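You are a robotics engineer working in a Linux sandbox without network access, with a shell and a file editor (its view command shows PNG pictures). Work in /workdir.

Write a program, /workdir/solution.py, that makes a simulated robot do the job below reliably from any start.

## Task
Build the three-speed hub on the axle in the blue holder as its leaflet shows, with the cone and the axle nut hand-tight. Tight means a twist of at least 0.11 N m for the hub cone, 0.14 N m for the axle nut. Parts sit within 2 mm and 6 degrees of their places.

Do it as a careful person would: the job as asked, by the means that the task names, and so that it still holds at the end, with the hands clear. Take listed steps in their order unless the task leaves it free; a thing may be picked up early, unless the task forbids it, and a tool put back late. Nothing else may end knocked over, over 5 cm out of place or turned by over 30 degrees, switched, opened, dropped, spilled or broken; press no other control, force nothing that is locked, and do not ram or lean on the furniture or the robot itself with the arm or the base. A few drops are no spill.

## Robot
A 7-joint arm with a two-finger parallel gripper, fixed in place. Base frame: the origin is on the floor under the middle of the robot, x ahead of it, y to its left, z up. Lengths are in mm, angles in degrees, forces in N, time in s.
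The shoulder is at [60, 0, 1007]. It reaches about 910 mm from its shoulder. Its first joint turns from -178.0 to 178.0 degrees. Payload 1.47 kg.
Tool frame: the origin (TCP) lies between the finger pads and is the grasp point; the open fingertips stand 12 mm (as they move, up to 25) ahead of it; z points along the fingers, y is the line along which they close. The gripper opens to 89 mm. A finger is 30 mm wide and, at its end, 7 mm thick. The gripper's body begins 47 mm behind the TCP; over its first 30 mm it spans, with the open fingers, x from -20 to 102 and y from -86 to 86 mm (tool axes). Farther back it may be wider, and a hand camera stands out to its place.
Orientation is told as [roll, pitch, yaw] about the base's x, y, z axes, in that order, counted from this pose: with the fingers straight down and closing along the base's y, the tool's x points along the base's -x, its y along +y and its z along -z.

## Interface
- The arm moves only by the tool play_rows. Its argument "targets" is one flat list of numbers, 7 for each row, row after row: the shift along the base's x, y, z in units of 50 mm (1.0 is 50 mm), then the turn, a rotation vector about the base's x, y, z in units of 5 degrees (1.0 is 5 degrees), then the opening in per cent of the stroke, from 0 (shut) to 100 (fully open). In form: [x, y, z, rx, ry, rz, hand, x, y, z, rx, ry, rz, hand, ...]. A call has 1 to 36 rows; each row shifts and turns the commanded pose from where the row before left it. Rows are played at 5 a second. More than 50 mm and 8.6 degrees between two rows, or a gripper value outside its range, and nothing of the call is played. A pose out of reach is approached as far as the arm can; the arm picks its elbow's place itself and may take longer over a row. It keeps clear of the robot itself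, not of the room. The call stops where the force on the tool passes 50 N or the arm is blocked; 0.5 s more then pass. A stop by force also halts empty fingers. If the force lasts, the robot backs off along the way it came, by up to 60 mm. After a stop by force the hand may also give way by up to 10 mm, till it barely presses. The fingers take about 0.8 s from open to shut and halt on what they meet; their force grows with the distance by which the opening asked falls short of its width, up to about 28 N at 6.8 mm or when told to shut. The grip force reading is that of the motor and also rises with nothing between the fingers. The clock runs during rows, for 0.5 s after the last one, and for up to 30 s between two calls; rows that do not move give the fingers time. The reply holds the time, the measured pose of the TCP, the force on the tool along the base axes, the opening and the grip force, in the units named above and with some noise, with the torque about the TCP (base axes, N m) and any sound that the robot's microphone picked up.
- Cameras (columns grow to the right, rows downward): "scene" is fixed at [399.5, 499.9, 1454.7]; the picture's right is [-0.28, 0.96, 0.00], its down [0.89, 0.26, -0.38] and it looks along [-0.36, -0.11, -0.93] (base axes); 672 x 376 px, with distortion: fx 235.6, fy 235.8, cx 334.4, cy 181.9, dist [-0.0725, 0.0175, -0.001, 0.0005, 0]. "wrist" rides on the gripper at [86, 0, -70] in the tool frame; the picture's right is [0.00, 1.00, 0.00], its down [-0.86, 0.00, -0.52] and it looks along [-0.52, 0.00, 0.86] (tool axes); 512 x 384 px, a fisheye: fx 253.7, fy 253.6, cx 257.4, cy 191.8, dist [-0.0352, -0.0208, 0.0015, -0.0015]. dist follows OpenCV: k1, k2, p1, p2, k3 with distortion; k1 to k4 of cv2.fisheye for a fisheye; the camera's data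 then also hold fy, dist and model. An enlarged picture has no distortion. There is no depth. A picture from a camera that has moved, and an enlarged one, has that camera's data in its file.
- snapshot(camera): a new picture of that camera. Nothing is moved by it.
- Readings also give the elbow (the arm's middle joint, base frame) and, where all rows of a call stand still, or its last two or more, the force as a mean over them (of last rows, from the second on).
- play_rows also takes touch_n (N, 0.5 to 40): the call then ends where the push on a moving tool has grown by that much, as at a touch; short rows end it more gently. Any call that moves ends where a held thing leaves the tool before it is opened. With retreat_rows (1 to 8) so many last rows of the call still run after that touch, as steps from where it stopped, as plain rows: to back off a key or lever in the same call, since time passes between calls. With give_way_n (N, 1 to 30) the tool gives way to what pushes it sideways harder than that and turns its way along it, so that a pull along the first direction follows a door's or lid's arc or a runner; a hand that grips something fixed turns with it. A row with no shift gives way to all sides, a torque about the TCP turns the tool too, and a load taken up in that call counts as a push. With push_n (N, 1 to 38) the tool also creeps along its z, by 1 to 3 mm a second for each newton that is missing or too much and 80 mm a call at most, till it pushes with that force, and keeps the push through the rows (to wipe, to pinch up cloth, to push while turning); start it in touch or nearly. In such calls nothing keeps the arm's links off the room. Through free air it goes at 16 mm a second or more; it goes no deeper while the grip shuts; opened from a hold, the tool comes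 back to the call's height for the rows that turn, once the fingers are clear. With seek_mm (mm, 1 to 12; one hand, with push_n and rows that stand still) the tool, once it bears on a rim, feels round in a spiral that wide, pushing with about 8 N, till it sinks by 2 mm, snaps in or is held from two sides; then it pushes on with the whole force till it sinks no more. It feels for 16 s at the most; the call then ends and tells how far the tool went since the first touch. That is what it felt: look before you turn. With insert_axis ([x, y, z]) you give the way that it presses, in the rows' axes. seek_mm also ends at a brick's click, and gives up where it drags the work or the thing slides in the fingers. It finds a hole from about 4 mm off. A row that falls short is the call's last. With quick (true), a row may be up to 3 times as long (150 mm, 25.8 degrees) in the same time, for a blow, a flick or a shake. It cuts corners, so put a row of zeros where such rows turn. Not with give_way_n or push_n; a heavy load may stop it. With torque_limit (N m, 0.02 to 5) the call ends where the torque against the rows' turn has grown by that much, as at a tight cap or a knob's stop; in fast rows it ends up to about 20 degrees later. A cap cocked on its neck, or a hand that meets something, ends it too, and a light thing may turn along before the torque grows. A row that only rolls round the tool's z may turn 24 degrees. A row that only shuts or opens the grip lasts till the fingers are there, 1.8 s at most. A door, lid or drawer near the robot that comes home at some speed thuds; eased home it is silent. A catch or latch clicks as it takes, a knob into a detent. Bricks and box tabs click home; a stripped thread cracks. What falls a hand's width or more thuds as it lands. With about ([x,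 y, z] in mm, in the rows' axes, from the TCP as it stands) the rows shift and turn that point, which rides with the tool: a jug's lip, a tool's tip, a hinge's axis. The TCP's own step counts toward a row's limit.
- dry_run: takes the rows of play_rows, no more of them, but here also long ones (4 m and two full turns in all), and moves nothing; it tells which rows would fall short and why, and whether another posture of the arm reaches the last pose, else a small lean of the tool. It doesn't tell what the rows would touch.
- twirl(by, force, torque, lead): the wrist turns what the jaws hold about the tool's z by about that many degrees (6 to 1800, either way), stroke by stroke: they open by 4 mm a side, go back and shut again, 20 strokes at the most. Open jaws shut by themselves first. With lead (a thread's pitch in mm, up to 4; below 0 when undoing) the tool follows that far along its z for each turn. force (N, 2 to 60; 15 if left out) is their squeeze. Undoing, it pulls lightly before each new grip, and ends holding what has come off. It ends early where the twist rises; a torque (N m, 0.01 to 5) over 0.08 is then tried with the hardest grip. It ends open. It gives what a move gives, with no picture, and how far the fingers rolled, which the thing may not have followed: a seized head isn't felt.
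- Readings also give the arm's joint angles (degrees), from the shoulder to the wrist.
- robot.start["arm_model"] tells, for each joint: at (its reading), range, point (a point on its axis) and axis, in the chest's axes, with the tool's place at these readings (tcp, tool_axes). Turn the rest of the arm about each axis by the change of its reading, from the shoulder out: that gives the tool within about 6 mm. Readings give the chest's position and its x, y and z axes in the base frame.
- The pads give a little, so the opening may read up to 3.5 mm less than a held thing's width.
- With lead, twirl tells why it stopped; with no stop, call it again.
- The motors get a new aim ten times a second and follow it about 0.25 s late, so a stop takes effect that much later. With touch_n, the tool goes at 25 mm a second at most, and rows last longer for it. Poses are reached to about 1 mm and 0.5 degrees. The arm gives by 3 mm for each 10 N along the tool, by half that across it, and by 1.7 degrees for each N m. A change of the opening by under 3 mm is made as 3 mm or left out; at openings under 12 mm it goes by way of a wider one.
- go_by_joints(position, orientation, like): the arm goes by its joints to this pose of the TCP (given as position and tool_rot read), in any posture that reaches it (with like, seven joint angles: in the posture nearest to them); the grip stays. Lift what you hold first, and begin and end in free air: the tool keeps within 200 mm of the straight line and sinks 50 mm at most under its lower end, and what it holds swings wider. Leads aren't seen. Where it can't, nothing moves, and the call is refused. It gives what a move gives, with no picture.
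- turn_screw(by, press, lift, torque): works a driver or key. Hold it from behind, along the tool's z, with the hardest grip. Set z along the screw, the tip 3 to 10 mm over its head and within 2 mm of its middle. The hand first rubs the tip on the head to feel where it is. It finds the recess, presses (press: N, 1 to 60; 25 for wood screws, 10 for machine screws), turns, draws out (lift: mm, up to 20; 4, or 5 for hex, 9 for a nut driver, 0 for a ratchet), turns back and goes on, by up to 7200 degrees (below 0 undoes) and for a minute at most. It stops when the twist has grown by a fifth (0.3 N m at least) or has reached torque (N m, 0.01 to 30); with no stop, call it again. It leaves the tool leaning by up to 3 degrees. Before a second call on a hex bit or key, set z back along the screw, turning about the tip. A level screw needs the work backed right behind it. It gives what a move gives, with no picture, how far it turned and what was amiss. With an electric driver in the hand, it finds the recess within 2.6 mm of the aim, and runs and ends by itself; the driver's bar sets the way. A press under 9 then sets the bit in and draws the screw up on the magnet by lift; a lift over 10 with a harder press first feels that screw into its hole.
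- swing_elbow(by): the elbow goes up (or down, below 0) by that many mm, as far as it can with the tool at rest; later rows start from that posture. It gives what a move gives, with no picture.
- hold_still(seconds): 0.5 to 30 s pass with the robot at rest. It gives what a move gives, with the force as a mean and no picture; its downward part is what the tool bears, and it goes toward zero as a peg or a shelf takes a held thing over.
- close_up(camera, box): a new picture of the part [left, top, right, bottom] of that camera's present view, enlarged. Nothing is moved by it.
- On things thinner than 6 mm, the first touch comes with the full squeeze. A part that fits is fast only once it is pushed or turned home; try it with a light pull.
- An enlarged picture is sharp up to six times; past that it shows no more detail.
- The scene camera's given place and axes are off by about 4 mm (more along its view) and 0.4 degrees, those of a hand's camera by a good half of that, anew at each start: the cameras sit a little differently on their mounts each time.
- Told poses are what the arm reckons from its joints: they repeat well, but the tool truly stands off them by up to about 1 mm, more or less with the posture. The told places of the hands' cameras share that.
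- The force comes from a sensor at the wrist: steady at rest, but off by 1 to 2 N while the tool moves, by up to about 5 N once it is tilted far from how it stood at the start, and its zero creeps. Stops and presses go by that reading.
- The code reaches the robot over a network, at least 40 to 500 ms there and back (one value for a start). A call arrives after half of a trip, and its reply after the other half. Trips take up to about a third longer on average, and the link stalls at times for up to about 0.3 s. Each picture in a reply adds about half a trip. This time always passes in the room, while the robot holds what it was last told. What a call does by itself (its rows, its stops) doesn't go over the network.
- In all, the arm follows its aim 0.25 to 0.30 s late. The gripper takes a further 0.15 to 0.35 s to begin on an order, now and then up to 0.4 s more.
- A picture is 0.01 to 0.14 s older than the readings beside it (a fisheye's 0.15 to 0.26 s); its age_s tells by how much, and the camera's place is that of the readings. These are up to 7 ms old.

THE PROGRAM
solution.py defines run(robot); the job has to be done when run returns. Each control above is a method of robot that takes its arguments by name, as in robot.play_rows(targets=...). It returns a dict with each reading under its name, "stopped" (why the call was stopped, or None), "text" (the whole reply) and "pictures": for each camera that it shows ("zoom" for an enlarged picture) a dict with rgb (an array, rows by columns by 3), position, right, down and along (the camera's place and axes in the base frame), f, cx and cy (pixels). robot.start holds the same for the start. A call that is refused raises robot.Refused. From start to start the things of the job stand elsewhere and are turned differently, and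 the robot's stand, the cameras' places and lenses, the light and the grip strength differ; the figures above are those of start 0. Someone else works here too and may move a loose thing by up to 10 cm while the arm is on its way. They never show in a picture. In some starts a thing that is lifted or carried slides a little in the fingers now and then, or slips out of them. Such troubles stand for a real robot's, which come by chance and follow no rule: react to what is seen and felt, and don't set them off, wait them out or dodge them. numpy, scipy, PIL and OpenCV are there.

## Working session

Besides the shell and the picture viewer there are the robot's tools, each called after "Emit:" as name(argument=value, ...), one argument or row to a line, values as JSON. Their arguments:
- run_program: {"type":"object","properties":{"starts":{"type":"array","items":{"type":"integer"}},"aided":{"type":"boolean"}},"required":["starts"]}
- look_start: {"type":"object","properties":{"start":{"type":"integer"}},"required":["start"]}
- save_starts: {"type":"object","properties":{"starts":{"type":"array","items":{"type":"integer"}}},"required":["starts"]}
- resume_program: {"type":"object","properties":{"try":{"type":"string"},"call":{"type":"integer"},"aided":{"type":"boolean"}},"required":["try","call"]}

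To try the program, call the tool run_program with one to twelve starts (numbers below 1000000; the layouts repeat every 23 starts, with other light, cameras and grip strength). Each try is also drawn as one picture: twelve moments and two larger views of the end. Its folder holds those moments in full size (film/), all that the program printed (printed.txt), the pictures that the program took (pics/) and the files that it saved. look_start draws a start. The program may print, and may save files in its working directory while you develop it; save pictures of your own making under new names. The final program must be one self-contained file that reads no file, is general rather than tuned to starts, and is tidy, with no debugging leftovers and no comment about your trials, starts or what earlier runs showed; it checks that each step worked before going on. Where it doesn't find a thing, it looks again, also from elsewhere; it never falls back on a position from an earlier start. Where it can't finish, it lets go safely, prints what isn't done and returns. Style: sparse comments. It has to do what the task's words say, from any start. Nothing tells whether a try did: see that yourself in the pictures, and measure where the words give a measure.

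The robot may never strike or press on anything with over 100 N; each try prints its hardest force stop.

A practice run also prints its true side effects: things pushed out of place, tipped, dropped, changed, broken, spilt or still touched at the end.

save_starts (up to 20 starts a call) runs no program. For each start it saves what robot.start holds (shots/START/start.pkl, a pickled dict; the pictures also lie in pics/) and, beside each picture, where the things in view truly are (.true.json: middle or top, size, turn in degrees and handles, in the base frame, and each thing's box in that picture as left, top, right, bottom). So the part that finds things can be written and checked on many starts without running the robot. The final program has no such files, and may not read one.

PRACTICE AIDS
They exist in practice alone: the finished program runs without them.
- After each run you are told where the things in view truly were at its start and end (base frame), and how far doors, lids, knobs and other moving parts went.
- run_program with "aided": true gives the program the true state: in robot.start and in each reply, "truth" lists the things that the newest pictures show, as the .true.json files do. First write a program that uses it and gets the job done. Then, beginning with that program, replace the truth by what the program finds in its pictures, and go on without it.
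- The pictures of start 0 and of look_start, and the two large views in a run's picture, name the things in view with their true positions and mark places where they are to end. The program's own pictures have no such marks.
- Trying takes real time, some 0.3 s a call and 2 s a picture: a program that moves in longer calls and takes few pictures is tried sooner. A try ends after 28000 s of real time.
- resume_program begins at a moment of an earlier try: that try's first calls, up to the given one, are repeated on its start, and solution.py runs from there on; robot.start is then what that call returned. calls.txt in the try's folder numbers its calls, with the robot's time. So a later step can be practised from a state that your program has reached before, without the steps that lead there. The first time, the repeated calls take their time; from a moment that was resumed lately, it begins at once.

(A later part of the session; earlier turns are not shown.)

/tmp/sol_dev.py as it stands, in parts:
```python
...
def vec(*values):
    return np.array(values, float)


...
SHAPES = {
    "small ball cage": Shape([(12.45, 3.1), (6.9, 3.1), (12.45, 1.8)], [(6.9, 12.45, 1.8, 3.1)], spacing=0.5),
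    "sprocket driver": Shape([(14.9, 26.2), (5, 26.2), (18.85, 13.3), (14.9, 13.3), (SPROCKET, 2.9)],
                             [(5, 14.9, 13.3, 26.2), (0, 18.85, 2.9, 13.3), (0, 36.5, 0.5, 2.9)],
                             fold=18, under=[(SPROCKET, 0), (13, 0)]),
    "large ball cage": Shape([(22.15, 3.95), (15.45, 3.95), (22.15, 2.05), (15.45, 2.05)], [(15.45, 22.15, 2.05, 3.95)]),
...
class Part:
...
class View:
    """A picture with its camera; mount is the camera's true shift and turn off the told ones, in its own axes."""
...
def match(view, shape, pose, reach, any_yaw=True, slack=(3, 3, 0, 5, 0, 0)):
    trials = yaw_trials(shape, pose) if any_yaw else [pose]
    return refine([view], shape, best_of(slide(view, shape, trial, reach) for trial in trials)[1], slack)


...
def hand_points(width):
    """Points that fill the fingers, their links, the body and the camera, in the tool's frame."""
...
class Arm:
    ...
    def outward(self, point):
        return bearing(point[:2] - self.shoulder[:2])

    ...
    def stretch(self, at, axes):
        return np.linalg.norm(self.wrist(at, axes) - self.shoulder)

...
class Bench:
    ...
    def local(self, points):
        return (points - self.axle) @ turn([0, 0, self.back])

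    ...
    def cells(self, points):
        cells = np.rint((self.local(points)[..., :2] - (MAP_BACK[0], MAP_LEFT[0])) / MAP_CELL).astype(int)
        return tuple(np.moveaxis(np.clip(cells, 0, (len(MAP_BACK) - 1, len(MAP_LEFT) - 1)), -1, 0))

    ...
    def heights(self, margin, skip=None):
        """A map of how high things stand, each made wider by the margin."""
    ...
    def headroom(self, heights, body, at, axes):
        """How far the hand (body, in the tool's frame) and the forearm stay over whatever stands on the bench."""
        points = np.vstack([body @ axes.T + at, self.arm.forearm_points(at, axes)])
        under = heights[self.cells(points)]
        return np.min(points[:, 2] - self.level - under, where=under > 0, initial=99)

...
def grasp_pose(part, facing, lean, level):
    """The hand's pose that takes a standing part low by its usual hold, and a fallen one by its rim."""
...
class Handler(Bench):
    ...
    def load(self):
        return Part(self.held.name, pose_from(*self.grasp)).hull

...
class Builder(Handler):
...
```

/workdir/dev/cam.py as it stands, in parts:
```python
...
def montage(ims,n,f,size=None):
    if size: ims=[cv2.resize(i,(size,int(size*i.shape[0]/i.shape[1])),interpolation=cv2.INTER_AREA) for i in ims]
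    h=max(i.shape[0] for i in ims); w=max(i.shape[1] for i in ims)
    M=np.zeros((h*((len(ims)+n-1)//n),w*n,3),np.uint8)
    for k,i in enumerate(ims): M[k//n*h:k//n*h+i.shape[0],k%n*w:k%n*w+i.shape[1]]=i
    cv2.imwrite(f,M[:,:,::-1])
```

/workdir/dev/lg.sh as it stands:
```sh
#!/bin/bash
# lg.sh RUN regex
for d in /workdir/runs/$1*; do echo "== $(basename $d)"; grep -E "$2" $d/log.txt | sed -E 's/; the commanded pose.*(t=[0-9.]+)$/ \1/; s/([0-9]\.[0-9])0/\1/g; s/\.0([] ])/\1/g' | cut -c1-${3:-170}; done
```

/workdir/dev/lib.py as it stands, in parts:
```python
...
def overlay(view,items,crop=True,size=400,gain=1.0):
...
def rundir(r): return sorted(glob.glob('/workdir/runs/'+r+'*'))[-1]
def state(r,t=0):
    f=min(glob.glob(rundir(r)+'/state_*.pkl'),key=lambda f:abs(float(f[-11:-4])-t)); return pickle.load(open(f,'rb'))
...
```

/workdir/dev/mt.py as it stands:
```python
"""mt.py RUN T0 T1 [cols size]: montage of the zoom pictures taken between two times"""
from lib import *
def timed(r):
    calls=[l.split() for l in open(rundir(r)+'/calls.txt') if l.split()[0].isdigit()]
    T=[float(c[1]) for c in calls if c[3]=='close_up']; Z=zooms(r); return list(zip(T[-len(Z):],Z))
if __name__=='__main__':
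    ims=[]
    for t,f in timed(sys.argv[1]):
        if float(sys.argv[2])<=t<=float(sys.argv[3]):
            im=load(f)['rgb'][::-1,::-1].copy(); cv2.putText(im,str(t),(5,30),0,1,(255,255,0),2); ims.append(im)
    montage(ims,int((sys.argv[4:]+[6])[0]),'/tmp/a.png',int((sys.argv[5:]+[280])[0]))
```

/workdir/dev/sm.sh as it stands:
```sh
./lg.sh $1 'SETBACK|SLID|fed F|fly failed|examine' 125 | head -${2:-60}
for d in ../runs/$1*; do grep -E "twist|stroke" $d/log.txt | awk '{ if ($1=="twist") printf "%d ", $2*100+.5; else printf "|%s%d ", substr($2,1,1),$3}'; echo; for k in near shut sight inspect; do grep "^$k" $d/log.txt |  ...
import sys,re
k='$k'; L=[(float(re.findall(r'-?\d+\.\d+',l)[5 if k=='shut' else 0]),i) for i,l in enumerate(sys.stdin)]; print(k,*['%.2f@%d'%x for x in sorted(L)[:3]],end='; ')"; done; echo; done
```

Emit:
run_program(
  starts=[23,27,31,32,33,34,35,37],
)

```text
start 23: the program ran to its end; ended at 609 s after 289 calls; force stops 0; side effects: none; picture: runs/033_start23/film.png
truly, at the start (base frame, mm): small ball cage middle [418.0, 605.0, 761.0], turned -98.0 degrees; sprocket driver middle [525.0, 671.0, 753.0], turned -114.0 degrees; large ball cage middle [591.0, 569.0, 743.0], turned 91.0 degrees; ball ring middle [690.0, 379.0, 747.0], turned -100.0 degrees; clutch sleeve middle [703.0, 222.0, 745.0], turned 151.0 degrees; sliding clutch middle [677.0, 510.0, 744.0], turned 27.0 degrees; planet carrier middle [575.0, 460.0, 751.0], turned -56.0 degrees; sun gear middle [649.0, 456.0, 744.0], turned -156.0 degrees; planet gear middle [408.0, 304.0, 744.0], turned 134.0 degrees; planet gear middle [408.0, 339.0, 744.0], turned 180.0 degrees; planet gear middle [665.0, 277.0, 744.0], turned 56.0 degrees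; gear ring middle [538.0, 196.0, 746.0], turned 117.0 degrees; carrier cover middle [491.0, 359.0, 745.0], turned -55.0 degrees; thrust washer middle [405.0, 514.0, 760.0], turned -98.0 degrees; hub shell middle [654.0, 87.0, 774.0], turned -158.0 degrees; small ball cage middle [411.0, 560.0, 761.0], turned -98.0 degrees
truly, at the end (base frame, mm): sprocket driver middle [590.0, 335.0, 795.0], turned -139.0 degrees; ball ring middle [590.0, 335.0, 799.0], turned -109.0 degrees; planet carrier middle [590.0, 335.0, 838.0], turned -66.0 degrees; sun gear middle [590.0, 335.0, 838.0], turned -160.0 degrees; planet gear middle [408.0, 304.0, 744.0], turned 134.0 degrees; planet gear middle [576.0, 329.0, 845.0], turned 128.0 degrees; planet gear middle [592.0, 350.0, 838.0], turned 145.0 degrees; gear ring middle [538.0, 196.0, 746.0], turned 117.0 degrees; carrier cover middle [491.0, 359.0, 745.0], turned -55.0 degrees; thrust washer middle [405.0, 514.0, 760.0], turned -98.0 degrees; hub shell middle [654.0, 87.0, 774.0], turned -158.0 degrees; small ball cage middle [411.0, 560.0, 761.0], turned -98.0 degrees; lock washer middle [399.0, 468.0, 760.0], turned -98.0 degrees; hub cone middle [472.0, 296.0, 747.0], turned 66.0 degrees; axle nut middle [377.0, 240.0, 744.0], turned 100.0 degrees; hub leaflet middle [841.0, 323.0, 873.0], turned -89.0 degrees
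Stopped: the hand cannot get at the planet gear. Not done: planet gear, planet gear, gear ring, carrier cover, thrust washer, hub shell, small ball cage, hub cone, lock washer, axle nut.

start 27: the program ran to its end; ended at 664 s after 346 calls; force stops 0; side effects: none; picture: runs/033_start27/film.png
truly, at the start (base frame, mm): small ball cage middle [45.0, 554.0, 761.0], turned -46.0 degrees; sprocket driver middle [239.0, 766.0, 753.0], turned 48.0 degrees; large ball cage middle [113.0, 720.0, 743.0], turned 104.0 degrees; ball ring middle [384.0, 352.0, 747.0], turned -158.0 degrees; clutch sleeve middle [323.0, 270.0, 745.0], turned -44.0 degrees; sliding clutch middle [231.0, 550.0, 744.0], turned -9.0 degrees; planet carrier middle [207.0, 654.0, 751.0], turned 53.0 degrees; sun gear middle [97.0, 655.0, 744.0], turned 72.0 degrees; planet gear middle [429.0, 525.0, 744.0], turned -112.0 degrees; planet gear middle [513.0, 209.0, 744.0], turned 151.0 degrees; planet gear middle [269.0, 583.0, 744.0], turned 78.0 degrees; gear ring middle [300.0, 420.0, 746.0], turned -175.0 degrees; carrier cover middle [682.0, 415.0, 745.0], turned -73.0 degrees; thrust washer middle [109.0, 488.0, 760.0], turned -46.0 degrees; hub shell middle [480.0, 429.0, 774.0], turned -85.0 degrees; small ball cage middle [77.0, 521.0, 761.0], turned -46.0 degrees
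truly, at the end (base frame, mm): sprocket driver middle [358.0, 477.0, 795.0], turned 32.0 degrees; ball ring middle [358.0, 478.0, 799.0], turned -137.0 degrees; planet carrier middle [358.0, 477.0, 838.0], turned 33.0 degrees; sun gear middle [357.0, 478.0, 838.0], turned 44.0 degrees; planet gear middle [365.0, 465.0, 838.0], turned -93.0 degrees; planet gear middle [343.0, 477.0, 838.0], turned 129.0 degrees; planet gear middle [365.0, 490.0, 838.0], turned 71.0 degrees; gear ring middle [300.0, 420.0, 746.0], turned -175.0 degrees; carrier cover middle [682.0, 415.0, 745.0], turned -73.0 degrees; thrust washer middle [109.0, 488.0, 760.0], turned -46.0 degrees; hub shell middle [480.0, 429.0, 774.0], turned -85.0 degrees; small ball cage middle [77.0, 521.0, 761.0], turned -46.0 degrees; lock washer middle [141.0, 455.0, 760.0], turned -46.0 degrees; hub cone middle [204.0, 406.0, 747.0], turned 46.0 degrees; axle nut middle [599.0, 351.0, 744.0], turned 42.0 degrees; long peg board middle [93.0, 504.0, 751.0], turned -46.0 degrees
large ball cage: the part slipped from the fingers
gear ring: the part is not where it was
gear ring: the part is not where it was
gear ring: the part is not where it was
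gear ring: the part is not where it was
gear ring: the part is not where it was
gear ring: the part is not where it was
Stopped: the gear ring could not be fitted. Not done: gear ring, carrier cover, thrust washer, hub shell, small ball cage, hub cone, lock washer, axle nut.

start 31: the program ran to its end; ended at 461 s after 241 calls; force stops 0; side effects: none; picture: runs/033_start31/film.png
truly, at the start (base frame, mm): small ball cage middle [567.0, 42.0, 761.0], turned -134.0 degrees; sprocket driver middle [673.0, -35.0, 753.0], turned 176.0 degrees; large ball cage middle [361.0, -144.0, 743.0], turned -117.0 degrees; ball ring middle [627.0, -279.0, 747.0], turned 137.0 degrees; sliding clutch middle [704.0, 69.0, 744.0], turned 140.0 degrees; planet carrier middle [774.0, -103.0, 751.0], turned 136.0 degrees; gear ring middle [264.0, -373.0, 746.0], turned -104.0 degrees; carrier cover middle [445.0, -182.0, 745.0], turned -179.0 degrees; hub shell middle [403.0, -426.0, 774.0], turned 13.0 degrees; small ball cage middle [535.0, 9.0, 761.0], turned -134.0 degrees; hub cone middle [438.0, -550.0, 747.0], turned 32.0 degrees
truly, at the end (base frame, mm): sprocket driver middle [512.0, -251.0, 795.0], turned 151.0 degrees; ball ring middle [512.0, -251.0, 799.0], turned 154.0 degrees; planet carrier middle [512.0, -251.0, 838.0], turned 114.0 degrees; sun gear middle [513.0, -251.0, 838.0], turned 34.0 degrees; planet gear middle [526.0, -245.0, 846.0], turned -61.0 degrees; planet gear middle [395.0, -227.0, 744.0], turned -142.0 degrees; planet gear middle [309.0, -323.0, 744.0], turned 35.0 degrees; gear ring middle [264.0, -373.0, 746.0], turned -104.0 degrees; carrier cover middle [445.0, -182.0, 745.0], turned -179.0 degrees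; thrust washer middle [503.0, -24.0, 760.0], turned -134.0 degrees; hub shell middle [403.0, -426.0, 774.0], turned 13.0 degrees; small ball cage middle [535.0, 9.0, 761.0], turned -134.0 degrees; lock washer middle [471.0, -57.0, 760.0], turned -134.0 degrees; hub cone middle [438.0, -550.0, 747.0], turned 32.0 degrees; axle nut middle [415.0, -278.0, 744.0], turned 162.0 degrees; hub leaflet middle [701.0, -429.0, 873.0], turned -136.0 degrees
Stopped: the hand cannot get at the planet gear. Not done: planet gear, planet gear, planet gear, gear ring, carrier cover, thrust washer, hub shell, small ball cage, hub cone, lock washer, axle nut.

start 32: the program ran to its end; ended at 376 s after 165 calls; force stops 0; side effects: none; picture: runs/033_start32/film.png
truly, at the start (base frame, mm): small ball cage middle [579.0, 46.0, 761.0], turned -135.0 degrees; sprocket driver middle [759.0, -42.0, 753.0], turned -153.0 degrees; large ball cage middle [580.0, -104.0, 743.0], turned -173.0 degrees; ball ring middle [700.0, 138.0, 747.0], turned -5.0 degrees; clutch sleeve middle [492.0, -165.0, 745.0], turned -105.0 degrees; sliding clutch middle [582.0, -306.0, 744.0], turned -120.0 degrees; planet carrier middle [844.0, -107.0, 751.0], turned 169.0 degrees; sun gear middle [741.0, 51.0, 744.0], turned 146.0 degrees; planet gear middle [441.0, -173.0, 744.0], turned 164.0 degrees; planet gear middle [526.0, -137.0, 744.0], turned 113.0 degrees; planet gear middle [420.0, -201.0, 744.0], turned 75.0 degrees; gear ring middle [341.0, -230.0, 746.0], turned 65.0 degrees; carrier cover middle [666.0, -240.0, 745.0], turned 81.0 degrees; thrust washer middle [514.0, -20.0, 760.0], turned -135.0 degrees; hub shell middle [368.0, -377.0, 774.0], turned -162.0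 degrees; small ball cage middle [547.0, 13.0, 761.0], turned -135.0 degrees
truly, at the end (base frame, mm): sprocket driver middle [548.0, -216.0, 795.0], turned -177.0 degrees; ball ring middle [548.0, -217.0, 799.0], turned -51.0 degrees; sliding clutch middle [548.0, -216.0, 823.0], turned -24.0 degrees; planet carrier middle [932.0, -153.0, 751.0], turned 169.0 degrees; sun gear middle [741.0, 51.0, 744.0], turned 146.0 degrees; planet gear middle [441.0, -173.0, 744.0], turned 164.0 degrees; planet gear middle [526.0, -137.0, 744.0], turned 113.0 degrees; planet gear middle [420.0, -201.0, 744.0], turned 75.0 degrees; gear ring middle [341.0, -230.0, 746.0], turned 65.0 degrees; carrier cover middle [666.0, -240.0, 745.0], turned 81.0 degrees; thrust washer middle [514.0, -20.0, 760.0], turned -135.0 degrees; hub shell middle [368.0, -377.0, 774.0], turned -162.0 degrees; small ball cage middle [547.0, 13.0, 761.0], turned -135.0 degrees; lock washer middle [482.0, -52.0, 760.0], turned -135.0 degrees; hub cone middle [364.0, -120.0, 747.0], turned 144.0 degrees; axle nut middle [510.0, -304.0, 744.0], turned 139.0 degrees
planet carrier: the part is not where it was
Stopped: the hand cannot get at the planet carrier. Not done: planet carrier, sun gear, planet gear, planet gear, planet gear, gear ring, carrier cover, thrust washer, hub shell, small ball cage, hub cone, lock washer, axle nut.

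start 33: the program ran to its end; ended at 1355 s after 575 calls; force stops 0; side effects: none; picture: runs/033_start33/film.png
truly, at the start (base frame, mm): small ball cage middle [616.0, 97.0, 761.0], turned -135.0 degrees; sprocket driver middle [672.0, -214.0, 753.0], turned 76.0 degrees; large ball cage middle [663.0, -31.0, 743.0], turned 26.0 degrees; ball ring middle [783.0, -37.0, 747.0], turned 42.0 degrees; clutch sleeve middle [786.0, 65.0, 745.0], turned -74.0 degrees; sliding clutch middle [589.0, -323.0, 744.0], turned -98.0 degrees; planet carrier middle [742.0, 113.0, 751.0], turned 132.0 degrees; sun gear middle [483.0, -155.0, 744.0], turned 6.0 degrees; planet gear middle [208.0, -305.0, 744.0], turned -79.0 degrees; planet gear middle [469.0, -98.0, 744.0], turned 69.0 degrees; planet gear middle [523.0, -141.0, 744.0], turned -73.0 degrees; gear ring middle [422.0, -132.0, 746.0], turned -115.0 degrees; carrier cover middle [734.0, -131.0, 745.0], turned -26.0 degrees; thrust washer middle [551.0, 33.0, 760.0], turned -135.0 degrees; hub shell middle [383.0, -269.0, 774.0], turned -146.0 degrees; small ball cage middle [584.0, 65.0, 761.0], turned -135.0 degrees
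truly, at the end (base frame, mm): sprocket driver middle [548.0, -216.0, 795.0], turned 74.0 degrees; hub shell middle [548.0, -216.0, 835.0], turned -131.0 degrees; small ball cage middle [548.0, -216.0, 862.0], turned -165.0 degrees; lock washer middle [547.0, -215.0, 878.0], turned 175.0 degrees; hub cone middle [548.0, -216.0, 869.0], turned -173.0 degrees; axle nut middle [548.0, -216.0, 883.0], turned 32.0 degrees; hub leaflet middle [746.0, -384.0, 873.0], turned -135.0 degrees; long peg board middle [567.0, 49.0, 751.0], turned -135.0 degrees
large ball cage: the part slipped from the fingers
The hub cone stands a twist of 0.21 N m.
The axle nut stands a twist of 0.23 N m.
The hub is built; the cone and the axle nut are tight.

start 34: the program ran to its end; ended at 743 s after 305 calls; force stops 0; side effects: none; picture: runs/033_start34/film.png
truly, at the start (base frame, mm): small ball cage middle [447.0, 406.0, 761.0], turned -75.0 degrees; sprocket driver middle [434.0, 510.0, 753.0], turned 92.0 degrees; large ball cage middle [704.0, 514.0, 743.0], turned -80.0 degrees; ball ring middle [575.0, 364.0, 747.0], turned -112.0 degrees; clutch sleeve middle [562.0, 428.0, 745.0], turned 26.0 degrees; sliding clutch middle [455.0, 116.0, 744.0], turned 76.0 degrees; planet carrier middle [679.0, 373.0, 751.0], turned 131.0 degrees; sun gear middle [514.0, 483.0, 744.0], turned 73.0 degrees; planet gear middle [443.0, 31.0, 744.0], turned -155.0 degrees; planet gear middle [648.0, 307.0, 744.0], turned -100.0 degrees; planet gear middle [567.0, -36.0, 744.0], turned 24.0 degrees; gear ring middle [684.0, 213.0, 746.0], turned 80.0 degrees; carrier cover middle [547.0, 80.0, 745.0], turned -57.0 degrees; thrust washer middle [471.0, 318.0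, 760.0], turned -75.0 degrees; hub shell middle [673.0, -76.0, 774.0], turned 158.0 degrees; small ball cage middle [459.0, 362.0, 761.0], turned -75.0 degrees
truly, at the end (base frame, mm): small ball cage middle [447.0, 406.0, 761.0], turned -75.0 degrees; sprocket driver middle [590.0, 185.0, 795.0], turned 59.0 degrees; ball ring middle [590.0, 185.0, 799.0], turned -137.0 degrees; planet carrier middle [590.0, 185.0, 838.0], turned 119.0 degrees; planet gear middle [603.0, 192.0, 838.0], turned 38.0 degrees; gear ring middle [684.0, 213.0, 746.0], turned 80.0 degrees; hub shell middle [673.0, -76.0, 774.0], turned 158.0 degrees; axle nut middle [651.0, 123.0, 744.0], turned 47.0 degrees; pedal dust cap middle [480.0, 615.0, 756.0], turned -90.0 degrees; race cup middle [570.0, 635.0, 745.0], turned -90.0 degrees; spindle nut middle [480.0, 690.0, 743.0], turned -90.0 degrees; rod nut middle [570.0, 700.0, 744.0], turned -90.0 degrees; pedal cone middle [490.0, 750.0, 747.0], turned -90.0 degrees; outer plate middle [665.0, 610.0, 753.0], turned -90.0 degrees; plate rest middle [665.0, 610.0, 746.0], turned -90.0 degrees; rod nut middle [570.0, 750.0, 744.0], turned -90.0 degrees
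Stopped: the planet gear was not found. Not done: planet gear, gear ring, carrier cover, thrust washer, hub shell, small ball cage, hub cone, lock washer, axle nut.

start 35: the program ran to its end; ended at 1111 s after 536 calls; force stops 0; side effects: none; picture: runs/033_start35/film.png
truly, at the start (base frame, mm): small ball cage middle [464.0, 547.0, 761.0], turned -87.0 degrees; sprocket driver middle [595.0, 429.0, 753.0], turned 107.0 degrees; large ball cage middle [696.0, 400.0, 743.0], turned -125.0 degrees; ball ring middle [712.0, 238.0, 747.0], turned 20.0 degrees; clutch sleeve middle [584.0, 204.0, 745.0], turned -131.0 degrees; sliding clutch middle [543.0, 130.0, 744.0], turned 20.0 degrees; planet carrier middle [523.0, 655.0, 751.0], turned -89.0 degrees; sun gear middle [719.0, 468.0, 744.0], turned 116.0 degrees; planet gear middle [450.0, 138.0, 744.0], turned 165.0 degrees; planet gear middle [511.0, 37.0, 744.0], turned -101.0 degrees; planet gear middle [716.0, 114.0, 744.0], turned -144.0 degrees; gear ring middle [513.0, 251.0, 746.0], turned -142.0 degrees; carrier cover middle [547.0, 335.0, 745.0], turned -13.0 degrees; thrust washer middle [469.0, 455.0, 760.0], turned -87.0 degrees; hub shell middle [689.0, 38.0, 774.0], turned -82.0 degrees; small ball cage middle [466.0, 501.0, 761.0], turned -87.0 degrees
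truly, at the end (base frame, mm): sprocket driver middle [640.0, 285.0, 795.0], turned 91.0 degrees; hub shell middle [640.0, 286.0, 835.0], turned -59.0 degrees; small ball cage middle [640.0, 286.0, 862.0], turned -119.0 degrees; lock washer middle [640.0, 286.0, 878.0], turned -129.0 degrees; hub cone middle [640.0, 285.0, 869.0], turned -139.0 degrees; axle nut middle [640.0, 285.0, 883.0], turned 82.0 degrees; hub leaflet middle [890.0, 270.0, 873.0], turned -93.0 degrees; long peg board middle [468.0, 478.0, 751.0], turned -87.0 degrees
The hub cone stands a twist of 0.18 N m.
The axle nut stands a twist of 0.29 N m.
The hub is built; the cone and the axle nut are tight.

start 37: the program ran to its end; ended at 1280 s after 558 calls; force stops 0; side effects: none; picture: runs/033_start37/film.png
truly, at the start (base frame, mm): small ball cage middle [598.0, -374.0, 761.0], turned 173.0 degrees; sprocket driver middle [535.0, -493.0, 753.0], turned -127.0 degrees; large ball cage middle [427.0, -448.0, 743.0], turned -65.0 degrees; ball ring middle [503.0, -619.0, 747.0], turned 114.0 degrees; clutch sleeve middle [404.0, -655.0, 745.0], turned 50.0 degrees; sliding clutch middle [289.0, -349.0, 744.0], turned -28.0 degrees; planet carrier middle [651.0, -569.0, 751.0], turned -139.0 degrees; sun gear middle [337.0, -414.0, 744.0], turned 146.0 degrees; planet gear middle [387.0, -384.0, 744.0], turned -110.0 degrees; planet gear middle [272.0, -658.0, 744.0], turned 121.0 degrees; gear ring middle [142.0, -602.0, 746.0], turned -150.0 degrees; carrier cover middle [56.0, -533.0, 745.0], turned 63.0 degrees; thrust washer middle [507.0, -362.0, 760.0], turned 173.0 degrees; hub shell middle [174.0, -503.0, 774.0], turned -27.0 degrees; small ball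 cage middle [552.0, -368.0, 761.0], turned 173.0 degrees; lock washer middle [461.0, -357.0, 760.0], turned 173.0 degrees
truly, at the end (base frame, mm): sprocket driver middle [335.0, -540.0, 795.0], turned -152.0 degrees; hub shell middle [335.0, -540.0, 835.0], turned -13.0 degrees; small ball cage middle [335.0, -540.0, 862.0], turned 137.0 degrees; lock washer middle [335.0, -541.0, 878.0], turned 114.0 degrees; hub cone middle [335.0, -540.0, 869.0], turned -173.0 degrees; axle nut middle [335.0, -540.0, 883.0], turned -13.0 degrees; hub leaflet middle [335.0, -789.0, 873.0], turned 180.0 degrees; long peg board middle [529.0, -365.0, 751.0], turned 173.0 degrees
sprocket driver: the part is not where it was
The hub cone stands a twist of 0.21 N m.
The axle nut stands a twist of 0.30 N m.
The hub is built; the cone and the axle nut are tight.
```

```bash
cd /workdir/dev; sed -i "s/'SETBACK|SLID|touch|fed F|set down|fly failed|examine'/'SETBACK|SLID|fed F|fly failed|examine'/" sm.sh; bash sm.sh 033
```

```text
== 033_start23
SLID 0.53 [-0.43 0.29 3.1] [-0.3 -0.75 1.09] [] [514.76 287.49 903.53 -16.75 0.04 0.01]
SLID 0.44 [-1.06 -0.2 0.85] [-0.05 -0.08 0.1] [] [581.97 277.46 903.23 92.37 -0.12 0.2]
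examine hub [577.09 329.86 842.78 -1.16 5.31 -5.83]
== 033_start27
SETBACK the part slipped from the fingers [-57.98 175.04 67.2] 32 stopped in row 10: the held thing left the tool t=194.3
examine [258.14 680.81 742.38] [257.79 679.64 740.4 0 0 0]
SLID 0.38 [-0.86 0.27 1.06] [0.21 0.2 -0.63] [] [344.55 421.21 903.38 33.74 -0.03 -0.02]
SETBACK the part is not where it was [-60 -59.18 67.69] 74.1 None t=569.0
examine [300.37 419.3 746.2] [300.32 419 740.4 0 0 0]
SETBACK the part is not where it was [-58.69 -59.4 67.87] 74.1 None t=586.9
examine [300.47 419.22 746.2] [300.72 419.16 740.4 -14.97 0 0]
SETBACK the part is not where it was [-58.61 -60.07 68.55] 74.1 None t=604.4
examine [300.1 419.14 746.2] [300.76 419.58 740.4 -0.57 0 0]
SETBACK the part is not where it was [-58.98 -59.19 68.31] 74.1 None t=622.6
examine [300.34 419.46 746.2] [300.69 419.35 740.4 -0 0 0]
SETBACK the part is not where it was [-58.57 -59.85 68.77] 74.1 None t=640.2
examine [300.27 419.62 746.2] [301.08 419.8 740.4 -0.28 0 0]
SETBACK the part is not where it was [-58.36 -59.97 68.37] 74.1 None t=658.2
== 033_start31
SLID 0.37 [-1.3 -0.05 1.1] [0.24 -0.4 -0.32] [] [459.85 -231.11 903.61 92.27 0.03 -0.13]
examine hub [525.53 -246.83 842.31 15.69 -2.3 7.25]
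== 033_start32
SETBACK the part is not where it was [299.69 107.59 66.28] 73.9 None t=356.6
examine [931.97 -153.15 751.27] [932.09 -153.34 740.4 79.33 0 0]
== 033_start33
SETBACK the part slipped from the fingers [32.05 83.51 69.9] 32.5 stopped in row 7: the held thing left the tool t=196.2
examine [598.04 -115.62 742.58] [597.78 -115.78 740.6 0 0 0]
fed False [-1.46 0.25 92.6] [-1.47 0.45] 2.07 [1.3 -0.2 -0.4] t 706.4
SLID 0.49 [-0.22 0.61 2.77] [0 -0.25 0.91] [] [479.55 -184.74 903.7 -4.25 0.16 -0.16]
SLID 0.18 [-1.13 -0.83 -1.11] [0 -0.95 0.12] [] [492.11 -191.07 903.93 -57.55 -0.04 0.18]
== 033_start34
SLID 0.5 [-0.53 -0.22 1.93] [0.01 -0.54 -0.13] [] [588.91 126.99 904.8 84.32 -0.02 0.1]
examine hub None
== 033_start35
SLID 0.62 [0.42 -0.29 0.87] [0 -0.84 0.2] [] [647.73 205.95 903.37 -13.53 0.13 -0.02]
== 033_start37
SETBACK the part is not where it was [198.78 46.3 77.69] 54.5 None t=132.0
examine [583.97 -462.11 742.9] [584.83 -460.58 739.9 9.41 0 0]
SLID 0.56 [-0.98 -0.04 -0.33] [-0.25 1.16 0.41] [] [321.34 -473.68 901.65 27.34 0.08 -0.16]
SLID 0.59 [0.01 0 0.94] [0.03 0.6 -0.28] [] [359.77 -487.26 903.74 -62.22 -0.04 -0.22]
SLID 0.45 [-1.03 0.19 0.86] [-0.16 0.09 0.15] [] [279.11 -530.64 903.12 93.12 0.13 -0.12]

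near 0.46@14 0.49@11 0.49@12; shut 0.44@14 0.47@2 0.48@12; sight 0.31@1 0.43@8 0.49@7; inspect 0.09@9 0.35@7 0.36@8; 

near 0.31@14 0.31@17 0.31@19; shut 0.46@2 0.48@9 0.50@13; sight 0.36@10 0.47@7 0.52@1; inspect 0.34@8 0.37@7 0.39@9; 

near 0.56@9 0.57@1 0.58@7; shut 0.45@1 0.53@9 0.55@6; sight 0.35@8 0.44@7 0.51@5; inspect 0.08@8 0.35@7 0.58@5; 

near 0.03@6 0.60@5 0.63@1; shut 0.45@1 0.58@3 0.59@5; sight 0.53@1 0.54@5 0.57@3; inspect 0.57@5 0.59@2 0.60@1; 
|F240 |F240 |F240 |F240 |T101 10 16 14 17 7 23 18 |T34 15 12 19 23 |T19 |F239 |F240 |F240 |F240 |F240 |F240 |F240 |F240 |T216 8 12 9 8 12 13 16 19 19 28 |T49 23 21 |T9 
near 0.44@12 0.47@9 0.49@14; shut 0.38@14 0.46@1 0.47@9; sight 0.33@14 0.35@12 0.43@10; inspect 0.33@7 0.35@8 0.36@9; 

near 0.49@9 0.53@8 0.55@7; shut 0.48@1 0.51@8 0.52@7; sight 0.47@10 0.51@8 0.52@5; inspect 0.04@10 0.34@7 0.36@8; 
|F239 |F239 |F240 |F240 |T99 9 14 17 19 |T19 21 14 |T9 |F239 |F240 |F239 |F239 |F239 |F240 |F239 |F239 |T213 7 9 13 13 9 15 21 18 18 21 23 |T54 24 33 |T9 
near 0.46@13 0.48@10 0.51@9; shut 0.39@13 0.47@1 0.47@8; sight 0.41@11 0.48@10 0.49@7; inspect 0.35@7 0.38@8 0.41@9; 
|F240 |F240 |F240 |F240 |T101 13 16 12 20 |T19 20 21 |T9 |F239 |F239 |F240 |F239 |F240 |F240 |F239 |F239 |T218 9 8 8 12 10 21 14 15 20 20 30 |T54 30 30 |T9 
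near 0.02@1 0.45@14 0.49@10; shut 0.37@13 0.46@1 0.52@9; sight 0.38@11 0.43@10 0.51@6; inspect 0.34@10 0.36@7 0.42@8; 
```

```bash
cd /workdir/dev; for s in 23 31 34; do echo == $s; awk '/^STEP 7/,0' ../runs/033_start$s/log.txt | grep -vE "^(near|down|shut|tip|  fallen)" | sed -E 's/([0-9]\.[0-9])0/\1/g' | cut -c1-110; done
```

```text
== 23
STEP 7 sun gear t=456.9
set down [547.67 488.42 768.31] 11.9 11.9 [-0.07 0.68 -0.01] [29 51 21 80 -25 40 14]
sight 0.49 0.48 [0.25 -0.02 0.0] 14.8 [11 22 26 95 -11 63 8]
fed True [0.26 0.3 108.37] [0.16 0.2] -0.06 [0.4 0.3 0.4] t 506.7
inspect sun gear 0.35 1.0 [-0.44 0.07 0.05 20.01 0.06 0.28] []
STEP 8 planet gear t=511.5
sight 0.43 0.62 [-0.19 -0.19 -0.0] 13.6 [0 29 36 89 -18 67 -42]
SLID 0.44 [-1.06 -0.2 0.85] [-0.05 -0.08 0.1] [] [581.97 277.46 903.23 92.37 -0.12 0.2]
fed True [1.94 15.22 99.72] [-0.19 0.16] -1.04 [0.4 0.5 0.7] t 539.3
inspect planet gear 0.36 1.0 [0.34 0.65 0.47 16.37 -0.99 0.51] []
STEP 9 planet gear t=544.2
sight 0.55 0.44 [-0.21 0.33 0.0] 13.6 [11 23 25 95 -10 64 16]
fed True [-12.88 -5.99 102.05] [0.47 0.06] -0.44 [-0.1 0.9 0.9] t 577.4
inspect planet gear 0.09 0.87 [0.36 0.58 0.32 -1.45 -0.86 -0.88] []
examine hub [577.09 329.86 842.78 -1.16 5.31 -5.83]
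== 31
STEP 7 sun gear t=379.1
sight 0.44 0.53 [0.44 -0.14 0.0] 14.8 [-52 0 23 122 0 56 0]
fed True [-0.03 -0.12 107.99] [-0.19 -0.07] -0.56 [-0.5 -0.1 0.6] t 405.1
inspect sun gear 0.35 1.0 [-0.06 0.3 -0.21 11.66 -0.47 0.03] []
STEP 8 planet gear t=409.3
sight 0.35 0.6 [-0.21 -0.09 0.0] 13.6 [-57 1 27 122 0 56 -53]
SLID 0.37 [-1.3 -0.05 1.1] [0.24 -0.4 -0.32] [] [459.85 -231.11 903.61 92.27 0.03 -0.13]
fed True [13.03 5.7 101.89] [-0.2 -0.09] 0.46 [-0.5 -0.1 0.1] t 434.8
inspect planet gear 0.08 0.89 [-0.25 -0.1 0.02 15.83 0.2 0.57] []
examine hub [525.53 -246.83 842.31 15.69 -2.3 7.25]
== 34
STEP 7 sun gear t=453.1
sight 0.52 0.54 [0.24 0.07 0.0] 14.8 [13 8 6 113 -1 58 0]
fed True [0.79 0.07 108.53] [0.6 -0.05] -0.46 [-0.4 -0.1 0.9] t 483.8
inspect sun gear 0.34 1.0 [-0.18 -0.47 0.12 18.75 0.29 0.45] []
STEP 8 planet gear t=488.9
sight 0.51 0.62 [-0.23 -0.01 0.0] 13.7 [12 8 7 112 -1 58 -8]
fed True [13.03 8.1 102.74] [-0.05 0.47] 0.86 [-0.4 0.0 0.5] t 522.2
inspect planet gear 0.36 1.0 [0.34 0.33 0.74 12.51 -0.29 1.43] []
STEP 9 planet gear t=527.3
sight 0.56 0.6 [0.15 0.15 0.0] 13.7 [24 10 -2 110 0 59 52]
fed True [-12.55 7.85 102.51] [-0.03 0.49] 0.96 [-0.6 -0.1 0.1] t 556.5
inspect planet gear 0.39 1.0 [0.14 0.25 0.82 20.37 -1.26 -0.27] []
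STEP 10 planet gear t=565.2
sight 0.47 0.56 [1.38 -0.25 0.0] 13.7 [-6 16 22 102 -7 61 -71]
SLID 0.5 [-0.53 -0.22 1.93] [0.01 -0.54 -0.13] [] [588.91 126.99 904.8 84.32 -0.02 0.1]
fed True [-0.21 -14.66 100.97] [-0.01 -0.34] 0.96 [-0.7 -0.2 0.5] t 602.1
inspect planet gear 0.04 0.83 [-0.89 -0.02 -0.39 15.08 -0.58 0.61] []
examine hub None
```

```bash
cd /workdir/dev; cat > mm.py <<'E'
"""mm.py cols size RUN:T0:T1 ... : montage over several runs"""
from mt import *
ims=[]
for a in sys.argv[3:]:
    r,t0,t1=a.split(':')
    for t,f in timed(r):
        if float(t0)<=t<=float(t1):
            im=load(f)['rgb'][::-1,::-1].copy(); cv2.putText(im,r.split('start')[-1]+' '+str(t),(5,30),0,1,(255,255,0),2); ims.append(im)
montage(ims,int(sys.argv[1]),'/tmp/a.png',int(sys.argv[2]))
E
python3 mm.py 5 330 033_start23:577:612 033_start31:434:465 033_start34:602:632
```

```text
(no output)
```

View /tmp/a.png

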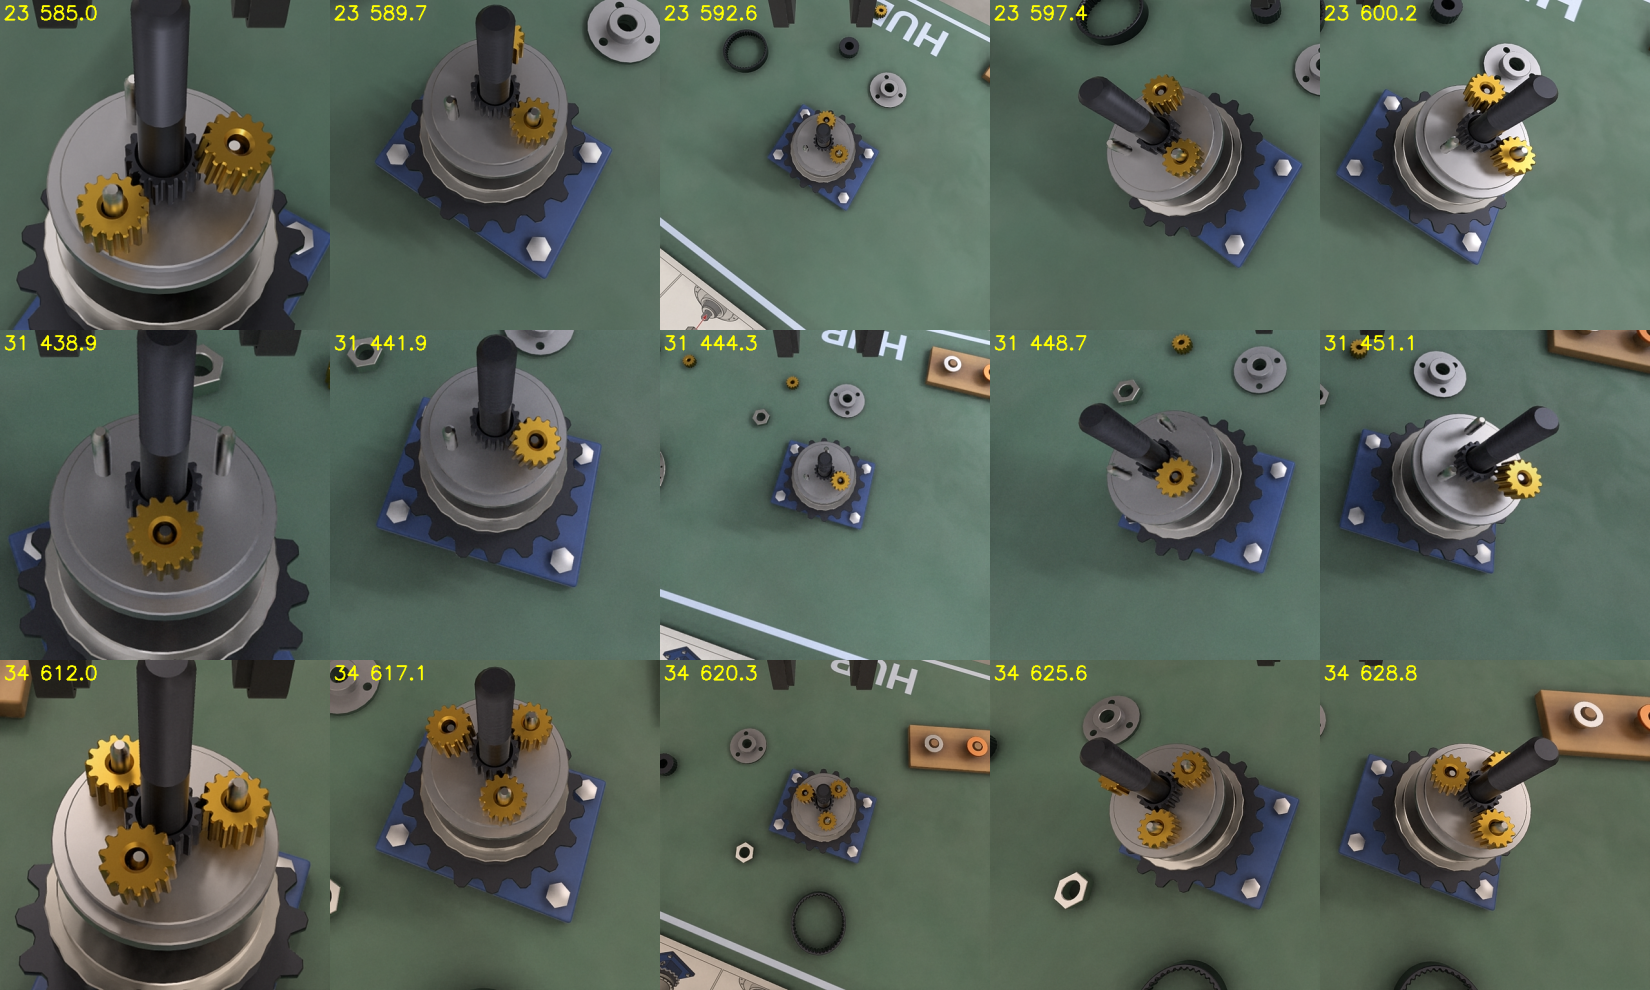

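```bash
cd /workdir/dev; cat > x15.py <<'E'
from mt import *
import os; os.chdir('/tmp')
def restored(r,t):
    n=int(rundir(r).split('start')[-1]); s,a=state(r,t)
    class R: start=pickle.load(open(f'/workdir/shots/{n%23}/start.pkl','rb'))
    b=Builder(R); P=lambda p: p and Part(p[0],np.array(p[1]),p[2])
    b.__dict__.update(s); b.arm.__dict__.update(a); b.fixtures=np.float32(b.fixtures); b.loose=[P(p) for p in b.loose]; b.stack=[P(p) for p in b.stack]; b.held=P(b.held); return b
def view_at(r,t):
    return View(load(min(timed(r),key=lambda z:abs(z[0]-t))[1]),state(r)[1]['mount'])
if __name__=='__main__':
    b=restored('033_start32',356); p=Part('planet carrier',vec(932.09,-153.34,740.4,79.3,0,0)); print(b.local(p.middle),b.fixtures[b.cells(p.middle)])
    for lean in (48,54,60,66):
        at,ax=grasp_pose(p,b.arm.outward(p.pose),lean,b.level); print(lean,b.arm.stretch(at,ax)-b.arm.span,b.headroom(b.heights(0),hand_points(58),at,ax))
    v=view_at('033_start27',569); b=restored('033_start27',569); s,p=match(v,SHAPES['gear ring'],vec(300.4,419.3,b.level,0,0,0),6); print(s,p)
    montage([overlay(v,[(SHAPES['gear ring'],p)],size=330),v.rgb[::-1,::-1].copy()]+[view_at('033_start32',t).rgb[::-1,::-1].copy() for t in (365,369,375)],5,'/tmp/a.png',330)
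E
python3 x15.py
```

```text
[226.39 317.04  10.88] 0.0
48 8.556133205332117 -91.07089823015292
54 1.9080893370546619 -104.12631178849404
60 -0.5219089460907753 -118.66625929418626
66 1.3459480057194924 -120.66006035169823
0.30611640214920044 [299.94 419.   740.4    0.     0.     0.  ]
```

View /tmp/a.png

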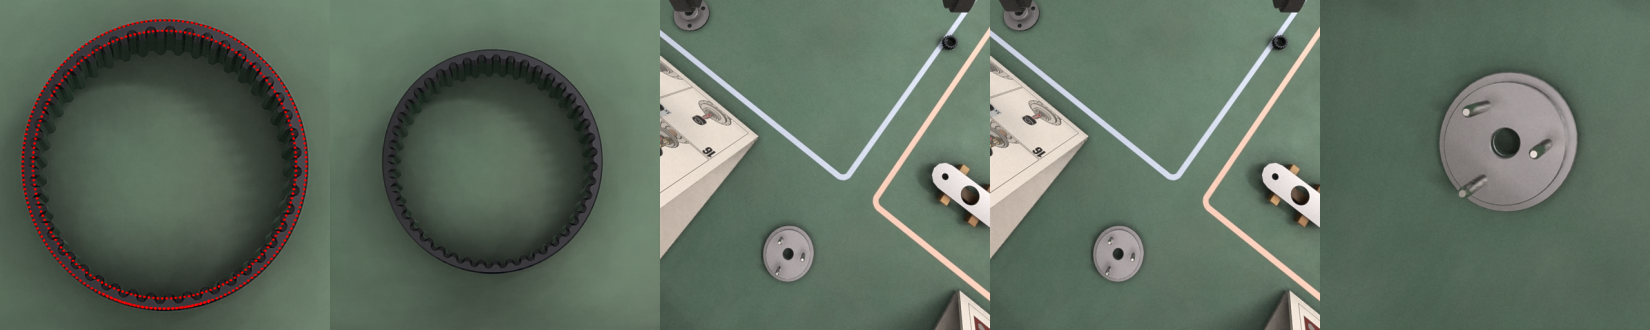

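```bash
cd /workdir/dev; for d in ../runs/03[23]*; do echo -n "$(basename $d): "; grep "^sight" $d/log.txt | tr -d '[]' | awk '{printf "%.1f ", $4}'; echo; done; grep -B2 -A4 "SLID 0.18" ../runs/033_start33/log.txt | cut -c1-110; python3 mm.py 6 280 033_start33:670:775
```

```text
032_start30: -0.1 0.2 -0.2 0.4 0.0 -0.1 0.2 -0.3 0.2 0.6 0.0 -0.4 0.2 0.2 0.3 0.0 -0.1 0.3 -0.0 
032_start36: 0.1 0.5 0.1 0.1 0.6 0.3 0.1 0.3 0.6 -0.2 0.0 -0.3 0.0 0.6 0.2 -0.3 0.3 0.4 -0.2 
032_start39: 0.1 -0.1 0.3 0.2 0.1 0.3 -0.1 -0.0 -0.0 -0.5 0.3 0.3 0.2 -0.2 0.1 -0.7 -0.1 0.1 0.1 
033_start23: -0.3 2.0 0.6 0.5 0.1 0.4 0.6 0.2 -0.2 -0.2 
033_start27: -0.1 0.6 0.2 0.3 -0.0 0.4 0.2 0.2 0.3 0.1 0.2 
033_start31: 0.1 0.3 0.1 0.4 0.0 -0.1 0.3 0.4 -0.2 
033_start32: -0.1 -0.2 0.3 0.6 -0.3 0.5 
033_start33: 0.4 0.2 0.1 0.4 0.3 0.2 0.4 0.6 0.4 -0.4 -0.6 0.4 2.0 0.3 -2.8 -0.1 -0.3 0.1 0.6 0.5 
033_start34: -0.6 -0.1 0.2 0.3 0.2 0.1 0.2 0.2 -0.2 0.1 1.4 
033_start35: -0.1 0.1 0.4 0.8 0.6 0.1 -0.0 0.6 -0.2 0.2 -0.2 -0.2 0.0 -0.4 -0.1 -0.4 -0.3 0.1 -0.0 
033_start37: 0.0 0.8 0.7 0.7 -0.3 -1.3 0.1 -0.0 0.1 1.0 -0.2 -0.9 0.2 -0.3 0.9 -0.4 0.6 0.2 0.3 
shut 21.70 27.90 [-0.70 0.20 0.00] 0.63 [-0.08 -0.16 21.27] t 782.90
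sight 0.33 0.63 [-2.76 -0.06 -0.01] 21.70 [-2 3 -21 120 1 56 -1]
SLID 0.18 [-1.13 -0.83 -1.11] [0.00 -0.95 0.12] [] [492.11 -191.07 903.93 -57.55 -0.04 0.18]
tip 0.62 [-0.10 -0.11]
touch 35.22 -1.00 [2.60 -0.70 0.40]
touch 24.12 -0.80 [2.50 -0.20 0.90]
fed True [1.16 -0.71 114.20] [1.27 -0.55] 0.72 [0.20 0.20 0.00] t 810.50
```

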